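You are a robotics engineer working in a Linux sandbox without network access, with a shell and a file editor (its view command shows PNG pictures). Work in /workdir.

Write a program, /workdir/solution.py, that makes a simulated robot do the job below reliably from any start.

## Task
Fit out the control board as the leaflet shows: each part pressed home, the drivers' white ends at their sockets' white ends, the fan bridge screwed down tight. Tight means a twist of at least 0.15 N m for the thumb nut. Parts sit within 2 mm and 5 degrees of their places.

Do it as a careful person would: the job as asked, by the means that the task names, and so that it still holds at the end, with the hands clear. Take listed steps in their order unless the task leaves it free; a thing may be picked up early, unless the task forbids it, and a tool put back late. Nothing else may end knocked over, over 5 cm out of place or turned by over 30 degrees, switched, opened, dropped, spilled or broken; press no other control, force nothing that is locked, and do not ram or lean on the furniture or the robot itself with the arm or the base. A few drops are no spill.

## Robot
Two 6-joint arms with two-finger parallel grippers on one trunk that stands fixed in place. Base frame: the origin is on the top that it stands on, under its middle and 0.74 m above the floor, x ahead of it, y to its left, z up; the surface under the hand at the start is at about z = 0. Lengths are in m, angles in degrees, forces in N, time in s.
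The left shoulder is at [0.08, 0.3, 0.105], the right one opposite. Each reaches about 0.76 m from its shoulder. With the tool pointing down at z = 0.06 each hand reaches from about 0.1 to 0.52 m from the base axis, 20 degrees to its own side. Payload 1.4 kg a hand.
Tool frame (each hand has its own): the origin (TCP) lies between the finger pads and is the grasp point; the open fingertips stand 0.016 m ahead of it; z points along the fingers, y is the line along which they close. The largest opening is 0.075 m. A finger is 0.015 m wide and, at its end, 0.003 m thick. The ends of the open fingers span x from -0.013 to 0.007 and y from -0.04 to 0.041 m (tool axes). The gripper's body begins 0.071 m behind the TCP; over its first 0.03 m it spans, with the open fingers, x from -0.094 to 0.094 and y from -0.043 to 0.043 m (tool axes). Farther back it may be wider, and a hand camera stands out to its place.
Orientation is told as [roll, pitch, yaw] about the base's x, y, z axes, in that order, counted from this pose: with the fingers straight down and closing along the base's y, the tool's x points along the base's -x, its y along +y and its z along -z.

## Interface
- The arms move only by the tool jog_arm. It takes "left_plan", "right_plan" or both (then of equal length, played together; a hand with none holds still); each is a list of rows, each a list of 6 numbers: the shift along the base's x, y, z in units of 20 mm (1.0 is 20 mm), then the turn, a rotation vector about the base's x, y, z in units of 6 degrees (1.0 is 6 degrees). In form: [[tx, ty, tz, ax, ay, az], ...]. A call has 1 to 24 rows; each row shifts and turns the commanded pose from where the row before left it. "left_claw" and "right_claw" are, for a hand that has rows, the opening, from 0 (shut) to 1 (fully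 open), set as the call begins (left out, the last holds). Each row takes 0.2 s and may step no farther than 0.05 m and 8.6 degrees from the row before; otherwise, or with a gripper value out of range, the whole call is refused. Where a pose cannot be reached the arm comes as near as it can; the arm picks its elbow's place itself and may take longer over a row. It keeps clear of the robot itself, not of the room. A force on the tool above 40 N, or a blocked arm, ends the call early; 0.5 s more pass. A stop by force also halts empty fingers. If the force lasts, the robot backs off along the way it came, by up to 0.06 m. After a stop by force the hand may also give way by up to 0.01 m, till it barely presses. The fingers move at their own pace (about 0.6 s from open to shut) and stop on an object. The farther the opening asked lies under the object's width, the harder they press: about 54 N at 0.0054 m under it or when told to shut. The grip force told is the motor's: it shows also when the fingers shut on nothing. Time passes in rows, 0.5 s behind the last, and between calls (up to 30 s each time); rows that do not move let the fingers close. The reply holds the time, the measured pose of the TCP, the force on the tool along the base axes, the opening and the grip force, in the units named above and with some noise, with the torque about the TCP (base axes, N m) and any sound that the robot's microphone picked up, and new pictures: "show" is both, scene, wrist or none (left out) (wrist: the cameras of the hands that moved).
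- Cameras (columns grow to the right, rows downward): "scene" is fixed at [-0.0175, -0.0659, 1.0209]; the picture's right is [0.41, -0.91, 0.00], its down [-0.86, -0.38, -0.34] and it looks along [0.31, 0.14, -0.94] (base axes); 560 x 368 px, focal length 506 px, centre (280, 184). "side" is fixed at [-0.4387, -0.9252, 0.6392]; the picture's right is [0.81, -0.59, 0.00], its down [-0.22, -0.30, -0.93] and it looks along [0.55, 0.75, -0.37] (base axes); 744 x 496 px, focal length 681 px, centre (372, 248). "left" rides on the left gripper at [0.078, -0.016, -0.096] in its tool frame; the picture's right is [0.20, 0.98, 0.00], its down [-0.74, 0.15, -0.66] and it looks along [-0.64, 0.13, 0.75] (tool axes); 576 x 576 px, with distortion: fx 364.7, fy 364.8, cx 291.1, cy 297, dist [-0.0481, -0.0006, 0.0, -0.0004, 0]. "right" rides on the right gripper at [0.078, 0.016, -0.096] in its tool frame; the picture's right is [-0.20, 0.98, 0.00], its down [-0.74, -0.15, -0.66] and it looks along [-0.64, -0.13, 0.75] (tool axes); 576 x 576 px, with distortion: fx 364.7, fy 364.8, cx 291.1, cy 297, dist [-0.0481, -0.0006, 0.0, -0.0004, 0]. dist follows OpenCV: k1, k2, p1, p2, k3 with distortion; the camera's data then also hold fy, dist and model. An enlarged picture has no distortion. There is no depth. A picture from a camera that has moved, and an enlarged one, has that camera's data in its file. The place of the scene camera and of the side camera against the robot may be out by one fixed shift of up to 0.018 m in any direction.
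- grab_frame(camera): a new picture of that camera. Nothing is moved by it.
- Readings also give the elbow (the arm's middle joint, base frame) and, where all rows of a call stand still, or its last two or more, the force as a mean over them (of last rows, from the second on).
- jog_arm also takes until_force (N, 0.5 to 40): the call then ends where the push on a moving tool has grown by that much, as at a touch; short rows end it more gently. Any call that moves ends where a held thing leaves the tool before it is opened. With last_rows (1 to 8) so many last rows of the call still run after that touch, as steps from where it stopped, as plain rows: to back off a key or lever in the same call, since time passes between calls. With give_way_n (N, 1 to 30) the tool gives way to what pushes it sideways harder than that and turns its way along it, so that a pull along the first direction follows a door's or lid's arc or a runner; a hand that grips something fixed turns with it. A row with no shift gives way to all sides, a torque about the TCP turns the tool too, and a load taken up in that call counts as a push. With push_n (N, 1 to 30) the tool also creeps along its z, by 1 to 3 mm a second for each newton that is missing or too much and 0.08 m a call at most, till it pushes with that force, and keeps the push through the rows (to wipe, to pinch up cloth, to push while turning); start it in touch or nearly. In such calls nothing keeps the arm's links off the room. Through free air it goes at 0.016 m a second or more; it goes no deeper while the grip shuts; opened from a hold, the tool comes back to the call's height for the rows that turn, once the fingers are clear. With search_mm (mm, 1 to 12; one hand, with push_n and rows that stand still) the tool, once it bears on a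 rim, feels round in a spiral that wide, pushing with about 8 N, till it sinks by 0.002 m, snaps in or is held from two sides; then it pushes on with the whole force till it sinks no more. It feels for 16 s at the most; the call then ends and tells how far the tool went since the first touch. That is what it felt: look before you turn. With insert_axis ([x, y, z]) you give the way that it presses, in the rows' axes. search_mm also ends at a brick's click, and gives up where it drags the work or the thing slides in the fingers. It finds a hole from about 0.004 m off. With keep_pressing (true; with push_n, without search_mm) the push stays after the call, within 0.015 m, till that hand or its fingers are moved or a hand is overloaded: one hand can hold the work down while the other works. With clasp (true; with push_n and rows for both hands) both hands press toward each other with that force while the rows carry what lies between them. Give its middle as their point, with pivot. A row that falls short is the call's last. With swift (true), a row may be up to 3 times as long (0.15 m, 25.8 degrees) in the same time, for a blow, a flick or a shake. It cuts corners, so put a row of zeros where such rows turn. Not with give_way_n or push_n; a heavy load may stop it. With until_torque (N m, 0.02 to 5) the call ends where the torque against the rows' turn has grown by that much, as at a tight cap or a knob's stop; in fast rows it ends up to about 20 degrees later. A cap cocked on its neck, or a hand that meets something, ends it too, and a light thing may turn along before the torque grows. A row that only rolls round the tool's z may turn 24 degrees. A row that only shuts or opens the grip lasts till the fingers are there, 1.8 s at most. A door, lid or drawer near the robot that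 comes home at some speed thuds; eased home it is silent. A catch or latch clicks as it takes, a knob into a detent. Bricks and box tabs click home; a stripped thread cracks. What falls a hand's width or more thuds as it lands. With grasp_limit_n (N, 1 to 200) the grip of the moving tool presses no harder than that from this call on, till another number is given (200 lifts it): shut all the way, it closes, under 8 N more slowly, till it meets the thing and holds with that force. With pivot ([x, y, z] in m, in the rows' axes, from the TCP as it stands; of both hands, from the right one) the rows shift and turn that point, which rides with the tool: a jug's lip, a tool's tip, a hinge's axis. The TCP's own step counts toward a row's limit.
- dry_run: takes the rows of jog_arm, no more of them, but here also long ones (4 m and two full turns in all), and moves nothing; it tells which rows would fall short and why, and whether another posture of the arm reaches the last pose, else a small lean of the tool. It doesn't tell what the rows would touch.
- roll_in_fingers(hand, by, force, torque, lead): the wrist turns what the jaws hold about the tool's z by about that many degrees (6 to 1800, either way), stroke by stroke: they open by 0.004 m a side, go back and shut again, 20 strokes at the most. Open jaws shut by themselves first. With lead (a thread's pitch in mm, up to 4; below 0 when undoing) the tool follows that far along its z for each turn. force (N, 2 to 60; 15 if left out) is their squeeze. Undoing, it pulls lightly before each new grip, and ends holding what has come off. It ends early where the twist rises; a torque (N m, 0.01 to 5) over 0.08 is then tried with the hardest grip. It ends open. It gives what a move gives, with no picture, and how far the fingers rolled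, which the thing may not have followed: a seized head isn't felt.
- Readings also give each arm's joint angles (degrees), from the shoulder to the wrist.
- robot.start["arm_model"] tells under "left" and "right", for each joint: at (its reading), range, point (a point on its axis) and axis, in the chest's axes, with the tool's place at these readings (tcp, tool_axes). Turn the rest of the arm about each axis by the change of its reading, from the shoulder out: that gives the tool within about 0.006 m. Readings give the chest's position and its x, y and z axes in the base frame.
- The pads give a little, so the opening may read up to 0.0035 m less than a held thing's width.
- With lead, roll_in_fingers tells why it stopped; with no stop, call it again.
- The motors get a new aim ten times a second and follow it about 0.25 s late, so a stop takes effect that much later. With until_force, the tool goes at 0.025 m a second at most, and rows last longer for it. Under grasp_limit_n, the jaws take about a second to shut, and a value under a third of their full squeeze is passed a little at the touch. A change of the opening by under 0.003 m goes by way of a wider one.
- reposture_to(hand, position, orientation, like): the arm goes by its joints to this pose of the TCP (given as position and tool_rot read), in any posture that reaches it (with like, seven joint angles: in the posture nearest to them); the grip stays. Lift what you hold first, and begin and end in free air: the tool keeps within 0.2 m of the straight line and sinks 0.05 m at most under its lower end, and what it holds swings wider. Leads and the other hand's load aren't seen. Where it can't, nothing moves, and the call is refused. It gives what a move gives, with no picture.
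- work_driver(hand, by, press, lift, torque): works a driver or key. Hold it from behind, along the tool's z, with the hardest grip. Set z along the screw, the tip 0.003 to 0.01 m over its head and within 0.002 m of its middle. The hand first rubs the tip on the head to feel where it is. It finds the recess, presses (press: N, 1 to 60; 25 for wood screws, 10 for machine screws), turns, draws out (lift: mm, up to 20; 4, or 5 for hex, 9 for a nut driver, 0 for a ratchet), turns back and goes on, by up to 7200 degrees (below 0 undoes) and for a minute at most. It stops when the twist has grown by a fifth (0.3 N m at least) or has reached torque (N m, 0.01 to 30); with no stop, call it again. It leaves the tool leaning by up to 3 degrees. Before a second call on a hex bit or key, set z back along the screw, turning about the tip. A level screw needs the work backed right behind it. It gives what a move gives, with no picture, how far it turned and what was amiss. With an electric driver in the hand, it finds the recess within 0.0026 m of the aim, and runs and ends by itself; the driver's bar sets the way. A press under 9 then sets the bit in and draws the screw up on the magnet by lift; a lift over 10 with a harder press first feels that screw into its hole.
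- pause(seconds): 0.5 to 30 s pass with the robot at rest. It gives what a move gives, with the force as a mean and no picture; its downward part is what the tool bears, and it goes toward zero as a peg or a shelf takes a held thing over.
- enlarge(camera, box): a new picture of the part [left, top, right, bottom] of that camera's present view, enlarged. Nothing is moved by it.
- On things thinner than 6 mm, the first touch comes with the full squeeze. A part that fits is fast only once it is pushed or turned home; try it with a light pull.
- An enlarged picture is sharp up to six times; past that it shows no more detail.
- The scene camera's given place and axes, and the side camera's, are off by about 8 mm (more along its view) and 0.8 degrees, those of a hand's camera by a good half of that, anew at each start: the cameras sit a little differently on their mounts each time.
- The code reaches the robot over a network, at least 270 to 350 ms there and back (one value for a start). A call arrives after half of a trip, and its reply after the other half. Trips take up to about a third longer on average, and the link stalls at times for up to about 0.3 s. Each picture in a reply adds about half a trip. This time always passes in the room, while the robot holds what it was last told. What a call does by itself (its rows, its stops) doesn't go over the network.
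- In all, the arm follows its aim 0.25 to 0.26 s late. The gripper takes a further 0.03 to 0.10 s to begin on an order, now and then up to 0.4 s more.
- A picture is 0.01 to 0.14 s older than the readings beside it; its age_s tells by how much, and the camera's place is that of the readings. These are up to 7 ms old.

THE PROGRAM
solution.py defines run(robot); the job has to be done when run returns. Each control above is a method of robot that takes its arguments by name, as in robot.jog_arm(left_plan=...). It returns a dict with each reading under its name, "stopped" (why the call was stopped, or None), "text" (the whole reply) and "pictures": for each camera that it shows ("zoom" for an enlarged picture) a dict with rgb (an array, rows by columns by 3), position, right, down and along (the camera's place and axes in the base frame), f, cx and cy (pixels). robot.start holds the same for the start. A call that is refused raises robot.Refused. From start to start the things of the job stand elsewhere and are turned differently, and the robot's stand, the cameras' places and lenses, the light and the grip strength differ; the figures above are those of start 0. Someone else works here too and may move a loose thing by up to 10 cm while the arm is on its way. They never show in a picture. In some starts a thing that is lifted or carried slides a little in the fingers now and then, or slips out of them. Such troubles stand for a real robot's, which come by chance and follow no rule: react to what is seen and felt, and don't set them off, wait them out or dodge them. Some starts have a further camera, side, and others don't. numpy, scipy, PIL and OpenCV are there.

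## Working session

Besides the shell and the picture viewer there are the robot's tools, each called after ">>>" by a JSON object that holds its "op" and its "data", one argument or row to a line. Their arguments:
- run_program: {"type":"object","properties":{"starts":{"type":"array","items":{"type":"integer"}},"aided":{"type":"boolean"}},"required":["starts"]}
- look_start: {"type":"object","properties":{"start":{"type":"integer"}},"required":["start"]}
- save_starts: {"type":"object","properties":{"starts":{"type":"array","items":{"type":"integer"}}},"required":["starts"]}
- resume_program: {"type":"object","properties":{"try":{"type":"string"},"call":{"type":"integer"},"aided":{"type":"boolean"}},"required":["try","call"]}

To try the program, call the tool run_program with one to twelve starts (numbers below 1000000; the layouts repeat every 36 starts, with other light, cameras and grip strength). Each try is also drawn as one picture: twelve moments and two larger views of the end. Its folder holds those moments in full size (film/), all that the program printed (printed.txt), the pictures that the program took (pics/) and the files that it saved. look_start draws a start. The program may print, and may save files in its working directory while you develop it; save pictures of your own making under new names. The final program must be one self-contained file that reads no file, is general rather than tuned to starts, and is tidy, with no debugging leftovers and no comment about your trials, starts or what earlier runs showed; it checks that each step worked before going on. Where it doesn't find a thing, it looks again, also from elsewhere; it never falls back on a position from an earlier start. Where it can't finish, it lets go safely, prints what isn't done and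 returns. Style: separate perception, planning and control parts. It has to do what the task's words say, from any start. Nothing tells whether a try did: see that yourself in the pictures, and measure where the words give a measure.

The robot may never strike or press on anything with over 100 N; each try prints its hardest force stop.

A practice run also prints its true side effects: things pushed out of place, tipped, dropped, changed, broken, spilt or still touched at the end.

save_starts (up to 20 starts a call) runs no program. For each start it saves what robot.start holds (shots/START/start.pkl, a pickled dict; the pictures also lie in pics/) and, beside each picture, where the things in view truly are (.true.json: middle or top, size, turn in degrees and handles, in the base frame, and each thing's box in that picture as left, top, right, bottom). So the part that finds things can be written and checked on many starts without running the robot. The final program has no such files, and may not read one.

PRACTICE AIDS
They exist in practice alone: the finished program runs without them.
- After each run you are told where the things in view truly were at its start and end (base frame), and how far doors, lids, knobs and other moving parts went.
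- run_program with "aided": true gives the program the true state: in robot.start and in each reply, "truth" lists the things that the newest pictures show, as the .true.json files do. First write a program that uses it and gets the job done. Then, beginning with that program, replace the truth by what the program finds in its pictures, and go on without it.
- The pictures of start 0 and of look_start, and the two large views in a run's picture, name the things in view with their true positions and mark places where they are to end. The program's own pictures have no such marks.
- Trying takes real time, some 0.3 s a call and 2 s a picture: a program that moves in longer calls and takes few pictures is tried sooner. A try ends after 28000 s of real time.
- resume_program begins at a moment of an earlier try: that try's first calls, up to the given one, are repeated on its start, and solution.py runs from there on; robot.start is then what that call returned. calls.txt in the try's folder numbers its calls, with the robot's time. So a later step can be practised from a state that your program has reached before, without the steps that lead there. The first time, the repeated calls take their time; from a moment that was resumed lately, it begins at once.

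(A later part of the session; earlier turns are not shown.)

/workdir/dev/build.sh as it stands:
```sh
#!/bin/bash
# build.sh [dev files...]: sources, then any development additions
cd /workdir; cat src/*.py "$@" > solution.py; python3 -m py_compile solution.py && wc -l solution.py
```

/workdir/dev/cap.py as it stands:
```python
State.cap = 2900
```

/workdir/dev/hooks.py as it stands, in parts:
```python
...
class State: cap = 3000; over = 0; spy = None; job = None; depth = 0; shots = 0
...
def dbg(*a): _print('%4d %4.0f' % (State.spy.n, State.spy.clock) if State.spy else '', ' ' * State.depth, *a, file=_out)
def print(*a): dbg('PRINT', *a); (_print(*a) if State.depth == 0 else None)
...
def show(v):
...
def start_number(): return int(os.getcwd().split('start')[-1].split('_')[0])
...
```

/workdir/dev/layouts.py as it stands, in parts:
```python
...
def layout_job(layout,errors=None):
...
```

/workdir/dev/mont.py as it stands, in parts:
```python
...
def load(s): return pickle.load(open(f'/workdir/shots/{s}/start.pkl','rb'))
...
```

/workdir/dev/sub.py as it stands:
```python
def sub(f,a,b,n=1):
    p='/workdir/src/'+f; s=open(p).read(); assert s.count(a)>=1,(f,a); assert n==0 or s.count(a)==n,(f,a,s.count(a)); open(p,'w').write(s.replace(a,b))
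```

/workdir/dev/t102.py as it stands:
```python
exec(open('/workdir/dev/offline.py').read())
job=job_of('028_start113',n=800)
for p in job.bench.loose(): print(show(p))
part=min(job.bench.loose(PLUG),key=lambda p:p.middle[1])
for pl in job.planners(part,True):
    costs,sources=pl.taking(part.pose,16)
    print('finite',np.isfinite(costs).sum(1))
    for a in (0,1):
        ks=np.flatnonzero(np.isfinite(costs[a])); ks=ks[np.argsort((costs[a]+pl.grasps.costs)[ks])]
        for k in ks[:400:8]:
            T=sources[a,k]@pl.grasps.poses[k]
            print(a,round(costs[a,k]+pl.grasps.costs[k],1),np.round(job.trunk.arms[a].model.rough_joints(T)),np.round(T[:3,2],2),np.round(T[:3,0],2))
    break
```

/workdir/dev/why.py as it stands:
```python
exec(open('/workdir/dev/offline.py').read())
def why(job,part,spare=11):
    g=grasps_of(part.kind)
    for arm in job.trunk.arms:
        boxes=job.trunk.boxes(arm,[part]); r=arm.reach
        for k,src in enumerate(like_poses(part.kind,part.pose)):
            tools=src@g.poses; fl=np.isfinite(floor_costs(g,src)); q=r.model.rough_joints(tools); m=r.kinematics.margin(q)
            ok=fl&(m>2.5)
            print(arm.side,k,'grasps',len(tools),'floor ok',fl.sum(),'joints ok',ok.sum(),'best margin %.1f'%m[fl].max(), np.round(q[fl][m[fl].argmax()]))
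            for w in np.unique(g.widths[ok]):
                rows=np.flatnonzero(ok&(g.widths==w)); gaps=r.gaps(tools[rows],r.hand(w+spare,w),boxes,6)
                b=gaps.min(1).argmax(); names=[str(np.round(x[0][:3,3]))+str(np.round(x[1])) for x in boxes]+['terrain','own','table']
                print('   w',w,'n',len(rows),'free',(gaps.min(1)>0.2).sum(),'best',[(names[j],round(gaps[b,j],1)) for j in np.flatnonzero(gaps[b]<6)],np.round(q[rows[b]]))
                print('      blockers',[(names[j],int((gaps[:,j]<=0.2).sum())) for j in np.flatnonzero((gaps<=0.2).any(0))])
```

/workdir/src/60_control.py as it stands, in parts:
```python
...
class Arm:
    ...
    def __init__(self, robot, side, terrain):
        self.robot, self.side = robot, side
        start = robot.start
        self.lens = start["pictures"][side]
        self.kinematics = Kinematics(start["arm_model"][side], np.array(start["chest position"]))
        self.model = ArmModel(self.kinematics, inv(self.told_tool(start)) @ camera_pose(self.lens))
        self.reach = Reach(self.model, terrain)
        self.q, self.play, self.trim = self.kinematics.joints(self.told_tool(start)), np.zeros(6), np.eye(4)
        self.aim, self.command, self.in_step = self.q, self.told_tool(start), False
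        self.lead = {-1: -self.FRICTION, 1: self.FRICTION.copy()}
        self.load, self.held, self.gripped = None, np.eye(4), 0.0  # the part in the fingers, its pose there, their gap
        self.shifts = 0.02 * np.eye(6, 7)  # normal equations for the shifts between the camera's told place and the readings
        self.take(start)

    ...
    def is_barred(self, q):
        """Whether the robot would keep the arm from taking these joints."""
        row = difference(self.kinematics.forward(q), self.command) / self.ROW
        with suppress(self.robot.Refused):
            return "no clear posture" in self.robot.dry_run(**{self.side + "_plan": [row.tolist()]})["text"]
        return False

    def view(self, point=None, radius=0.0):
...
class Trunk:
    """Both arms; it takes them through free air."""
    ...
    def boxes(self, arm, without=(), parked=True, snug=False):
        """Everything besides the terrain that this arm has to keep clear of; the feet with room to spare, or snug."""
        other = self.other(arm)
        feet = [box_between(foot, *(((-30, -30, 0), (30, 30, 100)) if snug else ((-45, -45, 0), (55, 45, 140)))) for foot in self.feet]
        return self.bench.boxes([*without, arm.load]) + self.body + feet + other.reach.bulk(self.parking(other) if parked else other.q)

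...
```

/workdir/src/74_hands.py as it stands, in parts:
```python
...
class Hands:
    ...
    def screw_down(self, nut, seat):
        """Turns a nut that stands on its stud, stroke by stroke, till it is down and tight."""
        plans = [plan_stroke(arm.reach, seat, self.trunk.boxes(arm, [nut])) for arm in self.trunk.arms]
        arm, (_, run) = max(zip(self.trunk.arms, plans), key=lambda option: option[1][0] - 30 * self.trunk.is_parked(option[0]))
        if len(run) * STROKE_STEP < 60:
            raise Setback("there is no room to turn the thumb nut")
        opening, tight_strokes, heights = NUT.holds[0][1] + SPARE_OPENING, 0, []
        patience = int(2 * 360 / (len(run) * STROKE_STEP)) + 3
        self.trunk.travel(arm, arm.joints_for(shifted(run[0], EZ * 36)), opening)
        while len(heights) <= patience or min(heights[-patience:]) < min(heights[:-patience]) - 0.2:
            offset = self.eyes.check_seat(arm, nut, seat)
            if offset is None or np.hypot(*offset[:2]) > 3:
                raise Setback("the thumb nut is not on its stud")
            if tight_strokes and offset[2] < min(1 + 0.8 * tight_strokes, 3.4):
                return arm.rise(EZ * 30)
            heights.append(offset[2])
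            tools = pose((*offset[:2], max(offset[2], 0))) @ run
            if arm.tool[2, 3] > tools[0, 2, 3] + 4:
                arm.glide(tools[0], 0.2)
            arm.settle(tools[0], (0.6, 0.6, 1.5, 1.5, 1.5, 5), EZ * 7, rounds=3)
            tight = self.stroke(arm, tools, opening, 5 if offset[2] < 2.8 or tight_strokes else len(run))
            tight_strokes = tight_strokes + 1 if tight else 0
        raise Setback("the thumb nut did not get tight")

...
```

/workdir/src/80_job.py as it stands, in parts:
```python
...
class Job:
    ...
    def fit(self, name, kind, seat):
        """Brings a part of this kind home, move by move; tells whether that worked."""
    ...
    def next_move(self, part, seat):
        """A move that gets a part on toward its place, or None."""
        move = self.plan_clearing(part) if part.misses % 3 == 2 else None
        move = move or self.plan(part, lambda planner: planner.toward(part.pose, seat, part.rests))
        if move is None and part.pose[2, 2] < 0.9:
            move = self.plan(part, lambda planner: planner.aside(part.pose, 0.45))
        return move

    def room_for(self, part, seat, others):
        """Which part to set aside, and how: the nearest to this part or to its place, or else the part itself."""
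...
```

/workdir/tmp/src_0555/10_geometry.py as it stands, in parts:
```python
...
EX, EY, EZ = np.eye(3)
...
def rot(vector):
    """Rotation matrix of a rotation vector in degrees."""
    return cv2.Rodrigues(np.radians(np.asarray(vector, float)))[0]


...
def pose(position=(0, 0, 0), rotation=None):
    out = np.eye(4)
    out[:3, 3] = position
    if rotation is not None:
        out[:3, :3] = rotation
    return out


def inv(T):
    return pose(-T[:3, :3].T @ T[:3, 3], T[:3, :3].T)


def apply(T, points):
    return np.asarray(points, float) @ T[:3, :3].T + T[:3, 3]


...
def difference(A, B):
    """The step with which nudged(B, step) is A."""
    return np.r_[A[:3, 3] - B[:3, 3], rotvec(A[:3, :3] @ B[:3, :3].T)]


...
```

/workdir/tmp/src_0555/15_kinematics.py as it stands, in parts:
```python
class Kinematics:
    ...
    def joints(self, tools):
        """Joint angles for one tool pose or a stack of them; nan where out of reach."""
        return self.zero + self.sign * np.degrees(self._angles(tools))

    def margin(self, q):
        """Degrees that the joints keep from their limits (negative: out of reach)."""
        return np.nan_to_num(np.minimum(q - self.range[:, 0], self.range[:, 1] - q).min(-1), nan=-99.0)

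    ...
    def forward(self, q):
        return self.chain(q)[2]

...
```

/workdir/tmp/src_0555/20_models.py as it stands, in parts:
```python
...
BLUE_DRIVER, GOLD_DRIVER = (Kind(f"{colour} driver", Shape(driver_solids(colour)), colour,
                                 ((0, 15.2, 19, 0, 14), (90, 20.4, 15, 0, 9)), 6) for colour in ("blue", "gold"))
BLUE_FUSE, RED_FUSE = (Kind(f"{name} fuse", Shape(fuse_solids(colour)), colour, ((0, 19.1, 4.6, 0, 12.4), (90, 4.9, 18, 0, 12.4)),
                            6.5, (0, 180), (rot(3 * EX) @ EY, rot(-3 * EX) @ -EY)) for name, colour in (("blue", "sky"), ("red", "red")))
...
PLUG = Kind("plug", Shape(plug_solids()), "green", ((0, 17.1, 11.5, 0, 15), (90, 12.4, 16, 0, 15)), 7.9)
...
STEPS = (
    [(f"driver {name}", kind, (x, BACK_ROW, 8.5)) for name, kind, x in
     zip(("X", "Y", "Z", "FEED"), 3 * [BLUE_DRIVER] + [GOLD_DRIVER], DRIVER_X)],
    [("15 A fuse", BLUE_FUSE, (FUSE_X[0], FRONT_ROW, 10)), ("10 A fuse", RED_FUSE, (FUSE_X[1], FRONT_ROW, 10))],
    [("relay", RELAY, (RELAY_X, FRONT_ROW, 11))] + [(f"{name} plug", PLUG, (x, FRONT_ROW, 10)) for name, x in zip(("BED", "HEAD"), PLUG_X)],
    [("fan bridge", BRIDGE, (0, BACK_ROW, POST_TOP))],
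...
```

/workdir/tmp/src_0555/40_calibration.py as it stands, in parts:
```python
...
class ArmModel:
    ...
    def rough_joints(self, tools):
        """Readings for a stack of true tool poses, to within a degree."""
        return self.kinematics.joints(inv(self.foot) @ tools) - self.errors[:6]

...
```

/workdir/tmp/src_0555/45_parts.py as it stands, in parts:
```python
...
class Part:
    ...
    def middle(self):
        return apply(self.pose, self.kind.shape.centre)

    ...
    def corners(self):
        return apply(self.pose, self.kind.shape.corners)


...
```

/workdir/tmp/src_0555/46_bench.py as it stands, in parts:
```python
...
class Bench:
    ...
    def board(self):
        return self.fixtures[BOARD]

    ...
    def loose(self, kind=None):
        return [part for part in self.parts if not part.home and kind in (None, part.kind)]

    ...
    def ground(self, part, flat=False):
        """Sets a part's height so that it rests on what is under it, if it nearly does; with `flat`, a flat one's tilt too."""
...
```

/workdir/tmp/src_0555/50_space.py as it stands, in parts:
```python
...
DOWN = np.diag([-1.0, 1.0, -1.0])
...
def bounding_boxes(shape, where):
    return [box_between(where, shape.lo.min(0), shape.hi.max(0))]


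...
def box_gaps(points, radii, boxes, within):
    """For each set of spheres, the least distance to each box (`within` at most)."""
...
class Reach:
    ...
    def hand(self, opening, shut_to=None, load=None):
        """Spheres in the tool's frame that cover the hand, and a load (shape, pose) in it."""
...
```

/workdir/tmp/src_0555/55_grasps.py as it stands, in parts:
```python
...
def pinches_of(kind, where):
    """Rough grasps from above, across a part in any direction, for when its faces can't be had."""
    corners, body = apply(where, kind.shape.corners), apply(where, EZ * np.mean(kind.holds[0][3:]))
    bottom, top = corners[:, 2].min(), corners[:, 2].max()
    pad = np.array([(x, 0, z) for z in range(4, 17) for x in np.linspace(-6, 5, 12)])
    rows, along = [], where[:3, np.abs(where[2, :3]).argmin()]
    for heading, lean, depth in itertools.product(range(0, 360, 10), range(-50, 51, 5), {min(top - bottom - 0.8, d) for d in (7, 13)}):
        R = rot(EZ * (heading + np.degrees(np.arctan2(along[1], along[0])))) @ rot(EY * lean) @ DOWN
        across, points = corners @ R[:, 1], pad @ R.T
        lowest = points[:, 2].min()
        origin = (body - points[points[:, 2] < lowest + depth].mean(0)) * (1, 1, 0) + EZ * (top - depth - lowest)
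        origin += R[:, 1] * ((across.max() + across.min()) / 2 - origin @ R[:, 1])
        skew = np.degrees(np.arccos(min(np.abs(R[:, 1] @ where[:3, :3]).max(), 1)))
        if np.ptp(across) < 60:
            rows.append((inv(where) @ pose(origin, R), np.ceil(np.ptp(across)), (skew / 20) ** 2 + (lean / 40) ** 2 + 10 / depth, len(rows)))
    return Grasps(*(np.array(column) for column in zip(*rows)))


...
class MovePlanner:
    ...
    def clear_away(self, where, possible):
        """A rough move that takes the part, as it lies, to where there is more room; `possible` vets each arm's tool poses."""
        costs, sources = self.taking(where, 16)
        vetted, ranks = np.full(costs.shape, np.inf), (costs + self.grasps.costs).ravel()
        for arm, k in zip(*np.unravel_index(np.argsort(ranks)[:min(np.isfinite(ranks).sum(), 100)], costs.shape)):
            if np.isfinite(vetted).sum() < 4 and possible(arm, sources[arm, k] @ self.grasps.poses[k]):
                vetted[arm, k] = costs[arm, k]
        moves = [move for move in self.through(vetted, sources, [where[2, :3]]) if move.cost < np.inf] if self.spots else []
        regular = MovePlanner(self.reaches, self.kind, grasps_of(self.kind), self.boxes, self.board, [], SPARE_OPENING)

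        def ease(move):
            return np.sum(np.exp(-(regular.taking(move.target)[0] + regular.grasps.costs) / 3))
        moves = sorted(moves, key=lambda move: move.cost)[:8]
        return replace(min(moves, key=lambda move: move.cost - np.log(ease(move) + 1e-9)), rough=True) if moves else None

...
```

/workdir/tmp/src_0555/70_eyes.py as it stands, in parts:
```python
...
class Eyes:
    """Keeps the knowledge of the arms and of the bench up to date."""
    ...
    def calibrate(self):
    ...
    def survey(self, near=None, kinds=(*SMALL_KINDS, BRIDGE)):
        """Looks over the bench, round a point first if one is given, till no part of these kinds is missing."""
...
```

```bash
cd /workdir && sed -i 's/5 if offset\[2\] < 2.8 or tight_strokes else len(run)/5 if offset[2] < 3.4 else len(run)/' src/74_hands.py && cat > dev/e12.py <<'EOF'

def run(robot):
    import pickle
    job = Job(robot); arm = job.trunk.arms[1]
    where = pickle.load(open('/workdir/tmp/plug5.pkl', 'rb'))
    g = pinches_of(PLUG, where)
    tools = where @ g.poses
    mid = apply(where, EZ * 10)
    rolled = [np.array([pose(mid) @ pose(rotation=rot(T[:3, 0] * a)) @ pose(-mid) @ T for T in tools[::2]]) for a in (-25, -12, 12, 25)]
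    rolls = np.r_[np.zeros(len(tools)), np.repeat([-25, -12, 12, 25], len(tools[::2]))]
    tools = np.concatenate([tools] + rolled)
    q = arm.model.rough_joints(tools); ok = np.nan_to_num(arm.kinematics.margin(q), nan=-1) > 1
    tools, q, rolls = tools[ok], q[ok], rolls[ok]
    gaps = arm.reach.gaps(tools, arm.reach.hand(26), job.trunk.boxes(arm, snug=True), 30.0)
    gaps = np.c_[gaps[:, :-3].min(1), gaps[:, -2]]
    ok = np.flatnonzero(gaps.min(1) > -12); print(len(tools), len(ok))
    rng = np.random.default_rng(0); out = []
    for k in rng.permutation(ok)[:260]:
        out.append((q[k], gaps[k], rolls[k], tools[k], arm.is_barred(q[k])))
    pickle.dump(out, open('scan.pkl', 'wb'))
    print(sum(not o[-1] for o in out), 'free')
EOF
cat >> dev/t102.py <<'EOF'
pickle.dump(part.pose,open('/workdir/tmp/plug5.pkl','wb')); print(part.pose)
EOF
python3 dev/t102.py | tail -4; dev/build.sh dev/e12.py
```

```text
[[   0.1    -0.99   -0.    127.01]
 [   0.99    0.1    -0.   -318.39]
 [   0.     -0.      1.      7.91]
 [   0.      0.      0.      1.  ]]
2740 solution.py
```

>>> {"op": "run_program", "data": {
  "starts": [113]
}}

```text
start 113: the program ran to its end; ended at 93 s after 260 calls; force stops 0; side effects: none; picture: runs/029_start113/film.png
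truly, at the start (base frame, m): fan bridge middle [0.555, 0.233, 0.008], turned -173.0 degrees; stepper driver middle [0.348, 0.198, 0.012], turned 162.0 degrees; stepper driver middle [0.218, 0.098, 0.012], turned 9.0 degrees; stepper driver middle [0.301, 0.276, 0.008], turned -134.0 degrees; stepper driver middle [0.331, 0.131, 0.012], turned 13.0 degrees; terminal plug middle [0.13, -0.317, 0.012], turned 84.0 degrees; terminal plug middle [0.392, -0.335, 0.012], turned 12.0 degrees; blade fuse middle [0.414, -0.161, 0.002], turned -78.0 degrees; blade fuse middle [0.246, 0.075, 0.002], turned 51.0 degrees; plug-in relay middle [0.442, -0.049, 0.017], turned 116.0 degrees; thumb nut middle [0.186, 0.06, 0.011], turned 34.0 degrees; thumb nut middle [0.207, -0.096, 0.011], turned -27.0 degrees; parts stand middle [0.29, -0.23, 0.008], turned -90.0 degrees; magnifying glass middle [0.57, 0.33, 0.009], turned 176.0 degrees; turntable platter middle [0.408, 0.465, 0.018], turned 20.0 degrees; planet gear middle [0.258, 0.401, 0.007], turned -24.0 degrees
truly, at the end (base frame, m): fan bridge middle [0.555, 0.233, 0.008], turned -173.0 degrees; stepper driver middle [0.348, 0.198, 0.012], turned 162.0 degrees; stepper driver middle [0.218, 0.098, 0.012], turned 9.0 degrees; stepper driver middle [0.301, 0.276, 0.008], turned -134.0 degrees; stepper driver middle [0.331, 0.131, 0.012], turned 13.0 degrees; terminal plug middle [0.13, -0.317, 0.012], turned 84.0 degrees; terminal plug middle [0.392, -0.335, 0.012], turned 12.0 degrees; blade fuse middle [0.414, -0.161, 0.002], turned -78.0 degrees; blade fuse middle [0.246, 0.075, 0.002], turned 51.0 degrees; plug-in relay middle [0.442, -0.049, 0.017], turned 116.0 degrees; thumb nut middle [0.186, 0.06, 0.011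], turned 34.0 degrees; thumb nut middle [0.207, -0.096, 0.011], turned -27.0 degrees; parts stand middle [0.29, -0.23, 0.008], turned -90.0 degrees; magnifying glass middle [0.57, 0.33, 0.009], turned 176.0 degrees; turntable platter middle [0.408, 0.465, 0.018], turned 20.0 degrees; planet gear middle [0.258, 0.401, 0.007], turned -24.0 degrees
2940 989
47 free
```

```bash
cd /workdir && cat > dev/t103.py <<'EOF'
import pickle,numpy as np
np.set_printoptions(precision=1,suppress=True,linewidth=170)
out=pickle.load(open('/workdir/runs/029_start113/scan.pkl','rb'))
print('FREE')
for q,g,roll,T,b in sorted(out,key=lambda o:-o[1].min()):
    if not b: print(np.round(q),g,roll,np.round(T[:3,2],1),np.round(T[:3,0],1))
print('BARRED best')
for q,g,roll,T,b in sorted([o for o in out if o[-1]],key=lambda o:-o[1].min())[:25]:
    print(np.round(q),g,roll,np.round(T[:3,2],1),np.round(T[:3,0],1))
EOF
python3 dev/t103.py
```

```text
FREE
[ -2.  15. 135.  72. 100.  20.] [24.2 22.1] 25.0 [-0.7 -0.2 -0.7] [-0.7  0.4  0.6]
[-17.  20. 132.  74.  95.  22.] [21.9 30. ] 25.0 [-0.7  0.1 -0.7] [-0.5  0.5  0.6]
[ -3.  24. 131.  74.  98.  16.] [24.2 21.7] 25.0 [-0.8 -0.1 -0.6] [-0.6  0.3  0.7]
[-15.  15. 134.  72.  96.  25.] [21.6 30. ] 25.0 [-0.7  0.1 -0.7] [-0.6  0.6  0.6]
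[ -4.   1. 140.  69. 101.  30.] [21.2 24.1] 25.0 [-0.5 -0.2 -0.9] [-0.8  0.5  0.3]
[-14.  11. 136.  71.  97.  27.] [21.1 30. ] 25.0 [-0.6  0.  -0.8] [-0.6  0.6  0.5]
[  1.   5. 139.  71.  88. -39.] [20.7 21.5] -25.0 [-0.6  0.  -0.8] [-0.6 -0.6  0.4]
[ -2.  -4. 142.  68. 103.  33.] [20.6 23.6] 25.0 [-0.4 -0.2 -0.9] [-0.8  0.6  0.3]
[-24.  25. 131.  75.  92.  22.] [20.3 30. ] 25.0 [-0.7  0.3 -0.6] [-0.4  0.6  0.7]
[ -1.  10. 137.  70. 101.  22.] [23.7 20.2] 25.0 [-0.6 -0.2 -0.8] [-0.8  0.4  0.5]
[-11.   1. 140.  69. 100.  33.] [20. 30.] 25.0 [-0.5 -0.1 -0.9] [-0.7  0.7  0.3]
[-32.  29. 130.  76.  88.  21.] [18.2 30. ] 25.0 [-0.7  0.5 -0.6] [-0.3  0.6  0.8]
[-35.  25. 131.  74.  86.  13.] [17.8 28.2] 12.0 [-0.6  0.5 -0.6] [-0.4  0.5  0.8]
[-21.  26. 130.  75.  90.  10.] [20.8 17.7] 12.0 [-0.7  0.3 -0.6] [-0.5  0.4  0.8]
[-31.   4. 139.  69.  89.  21.] [17.5 26.5] 12.0 [-0.4  0.3 -0.8] [-0.5  0.7  0.5]
[ 16.  27. 132.  75.  96. -24.] [20.4 17.3] -25.0 [-0.7 -0.3 -0.6] [-0.4 -0.5  0.8]
[  8.  28. 131.  75.  94. -22.] [22.3 16.1] -25.0 [-0.8 -0.2 -0.6] [-0.5 -0.4  0.8]
[ -6.  -8. 143.  68. 103.  40.] [18.7 15.7] 25.0 [-0.4 -0.2 -0.9] [-0.7  0.7  0.2]
[  1.  29. 130.  76.  91. -21.] [24.1 14.7] -25.0 [-0.8 -0.  -0.6] [-0.5 -0.4  0.8]
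[  4.  -5. 143.  68. 105.  30.] [22.1 13.5] 25.0 [-0.4 -0.3 -0.9] [-0.9  0.4  0.3]
[  6. -10. 145.  67. 106.  33.] [21.5 13. ] 25.0 [-0.3 -0.3 -0.9] [-0.9  0.4  0.2]
[-13.  29. 129.  76.  87. -17.] [21.6 12.5] -25.0 [-0.8  0.2 -0.6] [-0.6 -0.2  0.8]
[ -4.  10. 136.  71.  87. -32.] [22.5 12.4] -25.0 [-0.6  0.1 -0.8] [-0.7 -0.5  0.5]
[ -1.  20. 133.  73.  89. -26.] [23.5 12.1] -25.0 [-0.7  0.  -0.7] [-0.6 -0.4  0.6]
[  6.   9. 138.  70. 103.  19.] [22.3 11.9] 25.0 [-0.6 -0.3 -0.8] [-0.8  0.2  0.5]
[-17. -18. 146.  66.  96.  28.] [16.4 10.9] 12.0 [-0.3 -0.  -1. ] [-0.7  0.7  0.2]
[-17.  -3. 141.  69.  80. -40.] [22.4  9.7] -25.0 [-0.4  0.3 -0.9] [-0.9 -0.4  0.3]
[ -3. -12. 145.  68. 105.  45.] [18.1  8.6] 25.0 [-0.4 -0.2 -0.9] [-0.7  0.7  0.1]
[ -8.  20. 132.  74.  87. -24.] [23.9  8.1] -25.0 [-0.7  0.1 -0.7] [-0.7 -0.3  0.6]
[-30.  25. 131.  74.  85.   4.] [18.4  8. ] 0.0 [-0.6  0.4 -0.6] [-0.5  0.4  0.8]
[-14. -12. 144.  66.  96.  21.] [18.  6.] 12.0 [-0.3 -0.  -0.9] [-0.8  0.6  0.3]
[ 11.  23. 133.  73. 103.  12.] [19.8  5.4] 25.0 [-0.7 -0.4 -0.6] [-0.7  0.1  0.7]
[  3.  25. 131.  74.  94. -13.] [22.6  5.2] -12.0 [-0.8 -0.1 -0.6] [-0.6 -0.3  0.8]
[-12. -18. 146.  65.  97.  24.] [17.6  5.2] 12.0 [-0.3 -0.1 -1. ] [-0.8  0.6  0.2]
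[  9.  -1. 142.  68. 105.  24.] [22.8  5.1] 25.0 [-0.4 -0.3 -0.9] [-0.9  0.3  0.3]
[-23.  25. 130.  74.  88.   2.] [19.7  4.5] 0.0 [-0.7  0.3 -0.6] [-0.6  0.3  0.8]
[-15.  20. 132.  74.  85. -22.] [21.6  4.3] -25.0 [-0.7  0.3 -0.7] [-0.7 -0.2  0.6]
[ 18.  24. 134.  73.  98. -17.] [19.5  3.2] -12.0 [-0.7 -0.4 -0.6] [-0.5 -0.4  0.8]
[-29.  13. 135.  72.  86.   5.] [21.6  2.8] 0.0 [-0.5  0.4 -0.8] [-0.6  0.4  0.6]
[-16.  15. 134.  72.  84. -24.] [21.8  1. ] -25.0 [-0.6  0.3 -0.7] [-0.8 -0.2  0.6]
[-23.  20. 133.  73.  88.   2.] [19.3  0.8] 0.0 [-0.6  0.3 -0.7] [-0.6  0.3  0.7]
[ -9.  25. 130.  74.  92.  -2.] [23.2 -0.6] 0.0 [-0.8  0.1 -0.6] [-0.6  0.1  0.8]
[-35.  24. 132.  74.  79. -14.] [16.4 -1.1] -25.0 [-0.5  0.6 -0.6] [-0.7  0.2  0.7]
[-32.  26. 131.  74.  83.  -4.] [17.5 -1.1] -12.0 [-0.6  0.5 -0.6] [-0.6  0.3  0.8]
[  6.  24. 132.  74.  97.  -6.] [21.5 -2.1] 0.0 [-0.7 -0.2 -0.6] [-0.6 -0.2  0.8]
[  1.  20. 133.  73.  97.   5.] [22.5 -2.5] 12.0 [-0.7 -0.1 -0.7] [-0.7  0.1  0.7]
[-18.  21. 132.  73.  87.  -9.] [20.1 -2.6] -12.0 [-0.7  0.3 -0.7] [-0.7  0.1  0.7]
BARRED best
[  7.   5. 139.  71.  89. -41.] [19.8 20.6] -25.0 [-0.6 -0.1 -0.8] [-0.5 -0.7  0.4]
[ -2.   1. 140.  70.  86. -43.] [20.1 19.5] -25.0 [-0.5  0.1 -0.9] [-0.7 -0.7  0.3]
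[ 17.   8. 139.  71.  93. -40.] [19.4 20.2] -25.0 [-0.6 -0.2 -0.8] [-0.4 -0.8  0.5]
[ 19.  12. 138.  71.  94. -36.] [19.3 25.2] -25.0 [-0.6 -0.3 -0.7] [-0.4 -0.7  0.6]
[-49.   4. 140.  70.  81.  14.] [19.  18.9] 0.0 [-0.2  0.5 -0.8] [-0.3  0.7  0.6]
[ 22.  22. 135.  73.  97. -29.] [18.8 20.8] -25.0 [-0.7 -0.4 -0.6] [-0.3 -0.6  0.7]
[-51.  16. 137.  72.  79.  11.] [18.4 19.8] 0.0 [-0.3  0.6 -0.7] [-0.3  0.6  0.7]
[ 14.  23. 134.  74.  95. -27.] [20.6 18.3] -25.0 [-0.7 -0.3 -0.6] [-0.4 -0.6  0.7]
[-34.  10. 137.  71.  91.  35.] [17.7 30. ] 25.0 [-0.5  0.3 -0.8] [-0.2  0.8  0.5]
[-36.  14. 136.  72.  90.  32.] [17.6 30. ] 25.0 [-0.5  0.4 -0.7] [-0.2  0.8  0.6]
[-37.  19. 134.  73.  88.  28.] [17.3 30. ] 25.0 [-0.6  0.5 -0.7] [-0.2  0.7  0.6]
[-11.  -3. 141.  70.  82. -43.] [20.8 17. ] -25.0 [-0.4  0.2 -0.9] [-0.8 -0.5  0.3]
[-21.  -3. 141.  70.  98.  44.] [18.1 16.8] 25.0 [-0.5  0.  -0.9] [-0.4  0.9  0.3]
[-36.  -2. 142.  68.  89.  27.] [16.6 20. ] 12.0 [-0.4  0.3 -0.9] [-0.4  0.8  0.4]
[-41.   9. 138.  71.  89.  38.] [16.6 25.6] 25.0 [-0.5  0.4 -0.8] [-0.1  0.9  0.5]
[-48.   8. 140.  71.  87.  40.] [16.1 20. ] 25.0 [-0.4  0.5 -0.8] [0.1 0.9 0.5]
[-50.  12. 138.  71.  85.  36.] [15.9 24.9] 25.0 [-0.4  0.6 -0.7] [0.1 0.8 0.6]
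[-47.  27. 132.  75.  84.  24.] [15.8 30. ] 25.0 [-0.5  0.7 -0.6] [-0.   0.6  0.8]
[-47.  13. 138.  70.  83.  22.] [15.7 30. ] 12.0 [-0.4  0.6 -0.7] [-0.2  0.7  0.6]
[  5.   0. 141.  70.  88. -46.] [19.3 15.4] -25.0 [-0.5 -0.  -0.9] [-0.5 -0.8  0.3]
[-44.  22. 133.  74.  81.   8.] [19.1 15.4] 0.0 [-0.4  0.6 -0.6] [-0.4  0.5  0.8]
[-49.  24. 134.  73.  81.  17.] [15.3 30. ] 12.0 [-0.4  0.7 -0.6] [-0.2  0.6  0.8]
[-42.   5. 139.  70.  82.  11.] [19.8 15.3] 0.0 [-0.3  0.5 -0.8] [-0.5  0.7  0.6]
[-44.  17. 135.  73.  81.   9.] [19.5 14.9] 0.0 [-0.4  0.6 -0.7] [-0.4  0.6  0.7]
[-48.  -1. 143.  67.  81.  15.] [15.5 14.6] 0.0 [-0.2  0.5 -0.9] [-0.4  0.8  0.5]
```

```bash
cd /workdir && cat dev/layouts.py; cat dev/t85.py; grep -n "def start_number" -A3 dev/hooks.py; ls dev | tr '\n' ' '; ls tmp | head -50 | tr '\n' ' '
```

```text
exec(open('/workdir/dev/why.py').read())
from truth import things
TERR=pickle.load(open('/workdir/tmp/terrains.pkl','rb'))
def truth_parts(layout):
    out=[]; nd=nf=0
    for t in things(layout):
        n=t['name']; c=np.array(t['centre'])*1000; h=(t['foot_top_z'][1]-t['foot_top_z'][0])*1000
        kind={'stepper driver':BLUE_DRIVER,'terminal plug':PLUG,'blade fuse':BLUE_FUSE,'plug-in relay':RELAY,'thumb nut':NUT,'fan bridge':BRIDGE}.get(n)
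        if kind is None: continue
        size=np.array(t['size'])*1000; tilt=t['tilt']
        if tilt<60 or tilt>120: R=rot(EZ*t['yaw'])@rot(EX*tilt)
        elif abs(h-size[1])<abs(h-size[0]) or kind is NUT: R=rot(EZ*t['yaw'])@rot(EX*tilt)
        else: R=rot(EZ*t['yaw'])@rot(EY*tilt)
        T=pose(c-R@kind.shape.centre,R); T[2,3]+=max(t['foot_top_z'][0]*1000,0)-apply(T,kind.shape.corners)[:,2].min()
        out.append(Part(kind,T,np.eye(6)))
    return out
def layout_job(layout,errors=None):
    st=pickle.load(open(f'/workdir/shots/{layout}/start.pkl','rb')); job=Job(NS(start=st)); b=job.bench
    b.fixtures[BOARD]=pose((347,-15,15.6),rot(-90*EZ))
    free=(CELLS[...,0]<560)|(np.abs(CELLS[...,1])>140); free&=CELLS[...,0]<660
    for t in things(layout):
        c=np.array(t['centre'])*1000; T=pose((*c[:2],0),rot(EZ*t['yaw']))
        if t['name']=='parts stand': b.fixtures[STAND]=T
        elif t['name']=='antistatic pad': b.fixtures[PAD]=T
        elif t['name'] not in ('stepper driver','terminal plug','blade fuse','plug-in relay','thumb nut','fan bridge') and t['foot_top_z'][1]<0.06 and t['size'][0]<0.25:
            s=np.array(t['size'])*500; free&=~hull_of(apply(T,[(a*s[0],d*s[1],0) for a in(-1,1) for d in(-1,1)]))
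    b.parts=truth_parts(layout)
    b.terrain.free=free|grown(union(hull_of(c) for c in b.outlines()),8); b.terrain.shown=~NOWHERE; b.terrain.paper=~free&(CELLS[...,0]>=560)&(np.abs(CELLS[...,1])<=140); b.terrain.update()
    return job
exec(open('/workdir/dev/layouts.py').read())
Arm.has_room=lambda s,t:True
def test(job,part):
    t0=time.process_time(); m=job.plan_clearing(part)
    pl=job.planners(part,True)[0]; c=pl.taking(part.pose,16)[0]+pl.grasps.costs
    print(show(part),show(m),'n',np.isfinite(c).sum(),'cpu %.0f'%(time.process_time()-t0))
    if m: print('    q',job.trunk.arms[m.arm].model.rough_joints(m.source@m.grasp).round(),'tips',apply(m.source@m.grasp,[(-6,0,16),(5,0,16)]).round(1).tolist())
for layout,kind,x in ((32,BLUE_FUSE,327),(5,BRIDGE,555),(5,NUT,186)):
    job=layout_job(layout); part=min(job.bench.loose(kind),key=lambda p:abs(p.middle[0]-x)); test(job,part)
job=job_of('021_start77',n=622); job.bench.terrain.take([],[circle(60,-300,220)]); test(job,job.bench.loose(PLUG)[0])
job=job_of('021_start104',n=302); test(job,job.bench.loose(BLUE_FUSE)[0]); why(job,job.bench.loose(BLUE_FUSE)[0])
p=job.bench.loose(RED_FUSE)[0]; test(job,p); why(job,p); print(np.round(inv(job.bench.fixtures[STAND])@p.pose,1))
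133:def start_number(): return int(os.getcwd().split('start')[-1].split('_')[0])
134-_run = run
135-def run(robot):
136-    try: _run(Spy(robot))
__pycache__ ba.py bias.py bias2.py bias3.py bias4.py bias5.py build.sh calls.py cap.py cmds.py drift.py e1.py e10.py e11.py e12.py e2.py e3.py e4.py e5.py e6.py e7.py e8.py e9.py env.py fits.py hooks.py joints.py layouts.py mk.sh models0.py mont.py offline.py old_70_job.py p1.py p2.py p3.py p4.py p5.py p6.py p7.py plotj.py probe_lib.py replay.py sub.py t1.py t10.py t100.py t101.py t102.py t103.py t11.py t12.py t13.py t14.py t15.py t16.py t17.py t2.py t20.py t21.py t22.py t23.py t24.py t25.py t3.py t30.py t31.py t4.py t40.py t41.py t42.py t43.py t5.py t50.py t51.py t52.py t53.py t6.py t60.py t61.py t62.py t63.py t64.py t65.py t66.py t67.py t68.py t69.py t7.py t70.py t71.py t72.py t8.py t80.py t81.py t82.py t83.py t84.py t85.py t86.py t87.py t88.py t89.py t9.py t90.py t91.py t92.py t93.py t94.py t95.py t96.py t97.py t98.py t99.py tile.py truth.py util.py why.py a.png a.txt b.png b.txt boardP.pkl boardP2.pkl boardT.pkl cal.png cal_009_start0.pkl cal_009_start1.pkl cal_009_start2.pkl cal_009_start3.pkl cal_013_start21.pkl cal_013_start27.pkl cal_013_start28.pkl cal_013_start3.pkl cal_020_start12.pkl cal_020_start18.pkl cal_020_start32.pkl cal_020_start4.pkl cal_021_start104.pkl cal_021_start77.pkl cal_021_start83.pkl cal_021_start93.pkl cal_024_start24.pkl cal_024_start29.pkl cal_024_start5.pkl cal_024_start8.pkl cal_025_start140.pkl cal_025_start41.pkl cal_025_start65.pkl cal_025_start67.pkl calib.pkl drift.npy init.pkl m0.png m1.png m2.png m3.png o0 o1 o1.txt o2.txt plug5.pkl src_0235 src_0455 src_0555 terrains.pkl v.png x.py 
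```

```bash
cd /workdir && cat > dev/p1.py <<'EOF'
exec(open('/workdir/dev/sub.py').read())
sub('55_grasps.py','''    for heading, lean, depth in itertools.product(range(0, 360, 10), range(-50, 51, 5), {min(top - bottom - 0.8, d) for d in (7, 13)}):
        R = rot(EZ * (heading + np.degrees(np.arctan2(along[1], along[0])))) @ rot(EY * lean) @ DOWN
''','''    depths = {min(top - bottom - 0.8, depth) for depth in (7, 13)}
    for heading, lean, roll, depth in itertools.product(range(0, 360, 10), range(-50, 51, 5), (0, -13, 13), depths):
        R = rot(EZ * (heading + np.degrees(np.arctan2(along[1], along[0])))) @ rot(EY * lean) @ DOWN @ rot(EX * roll)
''')
sub('55_grasps.py','''        if np.ptp(across) < 60:
            rows.append((inv(where) @ pose(origin, R), np.ceil(np.ptp(across)), (skew / 20) ** 2 + (lean / 40) ** 2 + 10 / depth, len(rows)))
''','''        cost = (skew / 20) ** 2 + (lean / 40) ** 2 + (roll / 8) ** 2 + 10 / depth
        if np.ptp(across) < 60:
            rows.append((inv(where) @ pose(origin, R), np.ceil(np.ptp(across)), cost, len(rows)))
''')
sub('55_grasps.py','min(np.isfinite(ranks).sum(), 100)','min(np.isfinite(ranks).sum(), 300)')
sub('60_control.py','''        """Whether the robot would keep the arm from taking these joints."""
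        row = difference(self.kinematics.forward(q), self.command) / self.ROW
        with suppress(self.robot.Refused):
            return "no clear posture" in self.robot.dry_run(**{self.side + "_plan": [row.tolist()]})["text"]
        return False
''','''        """Whether the robot would keep the arm from taking these joints, or has said so of joints much like them."""
        if any(np.abs(q - other).max() < 4 for other in self.barred):
            return True
        row = difference(self.kinematics.forward(q), self.command) / self.ROW
        with suppress(self.robot.Refused):
            if "no clear posture" in self.robot.dry_run(**{self.side + "_plan": [row.tolist()]})["text"]:
                self.barred.append(q)
                return True
        return False
''')
sub('60_control.py','''        self.lead = {-1: -self.FRICTION, 1: self.FRICTION.copy()}
''','''        self.lead, self.barred = {-1: -self.FRICTION, 1: self.FRICTION.copy()}, []
''')
EOF
python3 dev/p1.py; sed -i 's/    for a in (0,1):/    for a in (1,):/; s/ks\[:400:8\]/ks[:400:4]/' dev/t102.py; python3 dev/t102.py | head -50; ls -la tmp/*.txt; head -c 1500 tmp/o1.txt
```

```text
thumb nut@[206. -98.  11.] up[ 0. -0.  1.]
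plug@[ 127. -318.   11.] up[ 0. -0.  1.]
thumb nut@[185.  58.  11.] up[-0. -0.  1.]
fan bridge@[553. 231.   8.] up[-0.  0.  1.]
finite [ 0 96]
1 2.9 [-64.   1. 144.  67.  79.  23.] [-0.04  0.57 -0.82] [-0.06  0.82  0.57]
1 4.1 [-62.  -5. 146.  66.  80.  25.] [-0.04  0.5  -0.87] [-0.06  0.86  0.5 ]
1 4.8 [-56.   3. 142.  67.  80.  20.] [-0.14  0.56 -0.82] [-0.2   0.79  0.57]
1 5.1 [-56.   2. 142.  69.  80.  20.] [-0.14  0.56 -0.82] [-0.2   0.79  0.57]
1 6.0 [-46. -14. 145.  67.  84.  23.] [-0.14  0.31 -0.94] [-0.39  0.86  0.34]
1 6.9 [-66.   2. 143.  70.  81.  36.] [-0.06  0.6  -0.8 ] [0.22 0.79 0.57]
1 7.2 [-10. -18. 145.  67.  98.  29.] [-0.27 -0.08 -0.96] [-0.8   0.58  0.17]
1 7.3 [-45. -10. 144.  69.  88.  42.] [-0.25  0.32 -0.92] [-0.07  0.94  0.34]
1 7.5 [ 28.   4. 141.  70.  99. -26.] [-0.45 -0.41 -0.8 ] [-0.36 -0.74  0.57]
1 7.7 [ -8. -23. 146.  67. 100.  32.] [-0.2  -0.13 -0.97] [-0.81  0.58  0.09]
1 7.9 [-11. -17. 146.  65.  98.  29.] [-0.27 -0.08 -0.96] [-0.8   0.58  0.17]
1 8.1 [-36. -25. 147.  67.  88.  23.] [-0.1   0.14 -0.98] [-0.55  0.81  0.17]
1 8.4 [-45.  -9. 145.  68.  88.  42.] [-0.25  0.32 -0.92] [-0.07  0.94  0.34]
1 8.5 [-13. -11. 144.  66.  97.  26.] [-0.34 -0.04 -0.94] [-0.78  0.56  0.26]
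1 8.9 [ 17.  -4. 143.  68.  95. -30.] [-0.42 -0.2  -0.88] [-0.53 -0.74  0.42]
1 9.1 [-77.  -2. 147.  68.  73.  12.] [ 0.18  0.57 -0.8 ] [-0.06  0.82  0.57]
1 9.4 [-18. -12. 143.  68.  96.  31.] [-0.34  0.02 -0.94] [-0.67  0.69  0.26]
1 9.5 [ -1. -12. 144.  67.  88. -30.] [-0.34  0.04 -0.94] [-0.8  -0.54  0.26]
1 9.7 [  3. -36. 151.  66. 104.  33.] [-0.02 -0.24 -0.97] [-0.9   0.43 -0.09]
1 10.0 [ 14.  -9. 145.  68.  93. -34.] [-0.38 -0.14 -0.92] [-0.55 -0.76  0.34]
1 10.3 [  8.  -8. 143.  69.  92. -30.] [-0.4  -0.07 -0.92] [-0.67 -0.66  0.34]
1 10.5 [-78.   4. 145.  68.  73.  11.] [ 0.18  0.64 -0.75] [-0.06  0.76  0.64]
1 10.7 [ 10.  -3. 142.  68.  93. -27.] [-0.45 -0.13 -0.88] [-0.65 -0.63  0.42]
1 11.4 [-22. -17. 146.  66.  96.  38.] [-0.28  0.01 -0.96] [-0.55  0.81  0.17]
[[   0.1    -0.99   -0.    127.01]
 [   0.99    0.1    -0.   -318.39]
 [   0.     -0.      1.      7.91]
 [   0.      0.      0.      1.  ]]
-rw-r--r-- 1 agent agent 552 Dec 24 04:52 tmp/a.txt
-rw-r--r-- 1 agent agent 553 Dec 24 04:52 tmp/b.txt
-rw-r--r-- 1 agent agent 659 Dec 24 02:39 tmp/o1.txt
-rw-r--r-- 1 agent agent 670 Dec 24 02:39 tmp/o2.txt
5 fan bridge@[555. 233.   7.] up[0. 0. 1.] yaw -173 n/cost 8/4.2 8/4.1
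5 plug@[ 130. -317.   11.] up[0. 0. 1.] yaw 84 n/cost 0/inf 0/inf
6 blue fuse@[ 392. -165.    2.] up[0.  1.  0.1] yaw -18 n/cost 6/5.0 11/5.0
7 blue fuse@[471. -48.   2.] up[0.  1.  0.1] yaw -85 n/cost 4/5.0 4/5.0
7 blue fuse@[434.  77.   2.] up[0.  1.  0.1] yaw 44 n/cost 8/5.1 8/5.1
8 blue fuse@[ 133. -227.    2.] up[0.  1.  0.1] yaw 119 n/cost 1/6.4 1/6.4
11 blue fuse@[ 254. -184.    6.] up[0.  1.  0.1] yaw -68 n/cost 2/6.1 2/6.1
11 blue fuse@[ 241. -140.    2.] up[0.  1.  0.1] yaw -82 n/cost 0/inf 0/inf
15 blue fuse@[ 477. -175.    2.] up[0.  1.  0.1] yaw -72 n/cost 7/5.0 7/5.0
```

```bash
cd /workdir && cat > dev/t104.py <<'EOF'
exec(open('/workdir/dev/layouts.py').read())
Trunk.has_room=lambda s,side,t:True
Eyes.inspect=lambda s,p:None
def play(layout):
    job=layout_job(layout); b=job.bench; out=[]
    for step in STEPS:
        for name,kind,place in step:
            kind={GOLD_DRIVER:BLUE_DRIVER,RED_FUSE:BLUE_FUSE}.get(kind,kind); seat=b.board@pose(place)
            part=min(b.loose(kind),key=lambda p:np.linalg.norm(p.middle-seat[:3,3])); notes=[]; first=show(part)
            for k in range(7):
                others=[o for o in b.loose() if o is not part]; target=bounding_boxes(kind.shape,seat)
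                hind=[o for o in others if box_gaps(o.corners[None],np.zeros(len(o.corners)),target,9).min()<4]
                move=None if hind else job.next_move(part,seat); who=part
                if move is None:
                    try: who,move=job.room_for(part,seat,hind or others)
                    except Setback as e: notes.append('FAIL'); break
                notes.append(('' if who is part else show(who)+':')+show(move).split(' org')[0]+' q3 %.0f'%job.trunk.arms[move.arm].model.rough_joints(move.source@move.grasp)[2])
                who.pose=move.target
                if move.final: break
                who.rests+=(move.target[2,:3],); b.ground(who,flat=True)
            else: notes.append('ENDLESS')
            part.pose,part.home=seat,True
            if len(notes)>1 or notes[0]=='FAIL' or move.cost>14: print(layout,first,' | '.join(notes),flush=True)
for layout in map(int,sys.argv[1:]): 
    t0=time.process_time(); play(layout); print(layout,'cpu %.0f'%(time.process_time()-t0),flush=True)
EOF
cat > dev/e13.py <<'EOF'

_full = Job.carry_out
def carry_out(self):
    spots = NEAR.get(start_number())
    if not spots: return _full(self)
    State.cap = 700 + 400 * len(spots)
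    self.eyes.calibrate(); self.eyes.survey()
    for spot in spots:
        part = min(self.bench.loose(), key=lambda p: np.linalg.norm(p.middle[:2] - spot)); dbg('CHOSEN', show(part))
        for other in self.bench.loose(part.kind): other.setbacks = 6 * (other is not part)
        name, kind, place = next(s for step in STEPS for s in step if s[1] is part.kind and s[0] in self.undone)
        if self.fit(name, kind, self.bench.board @ pose(place)): self.undone.remove(name)
Job.carry_out = carry_out
NEAR = {149: [(130, -317)]}
EOF
dev/build.sh dev/hooks.py dev/cap.py dev/e13.py; (timeout 100 python3 dev/t104.py 14 > tmp/o1.txt 2>&1; cat tmp/o1.txt)
```

```text
2879 solution.py
14 blue fuse@[192.   7.   2.] up[0.  1.  0.1] Move(21.7 R w19+11 lean 2>2 [178.  59.] up[0. 1. 0.] q3 109 | Move(7.8 R w19+11 lean 32>-55 final up[0. 0. 1.] q3 77
14 blue fuse@[185. -61.   2.] up[0.  1.  0.1] Move(21.7 L w19+11 lean 2>2 [176. 108.] up[0. 1. 0.] q3 77 | Move(7.8 L w19+11 lean 32>-55 final up[0. 0. 1.] q3 107
14 cpu 66
```

```bash
cd /workdir && cp -r src tmp/src_0600 && sed "s#/workdir/dev/layouts.py#/workdir/dev/layouts.py#" dev/t104.py > /dev/null; (nohup nice -n 15 python3 dev/t104.py 10 13 23 20 7 30 35 6 9 16 17 19 26 0 1 2 4 22 25 33 34 8 12 15 28 5 > tmp/plans.txt 2>&1 &) ; sleep 3; echo started
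```

```text
started
```

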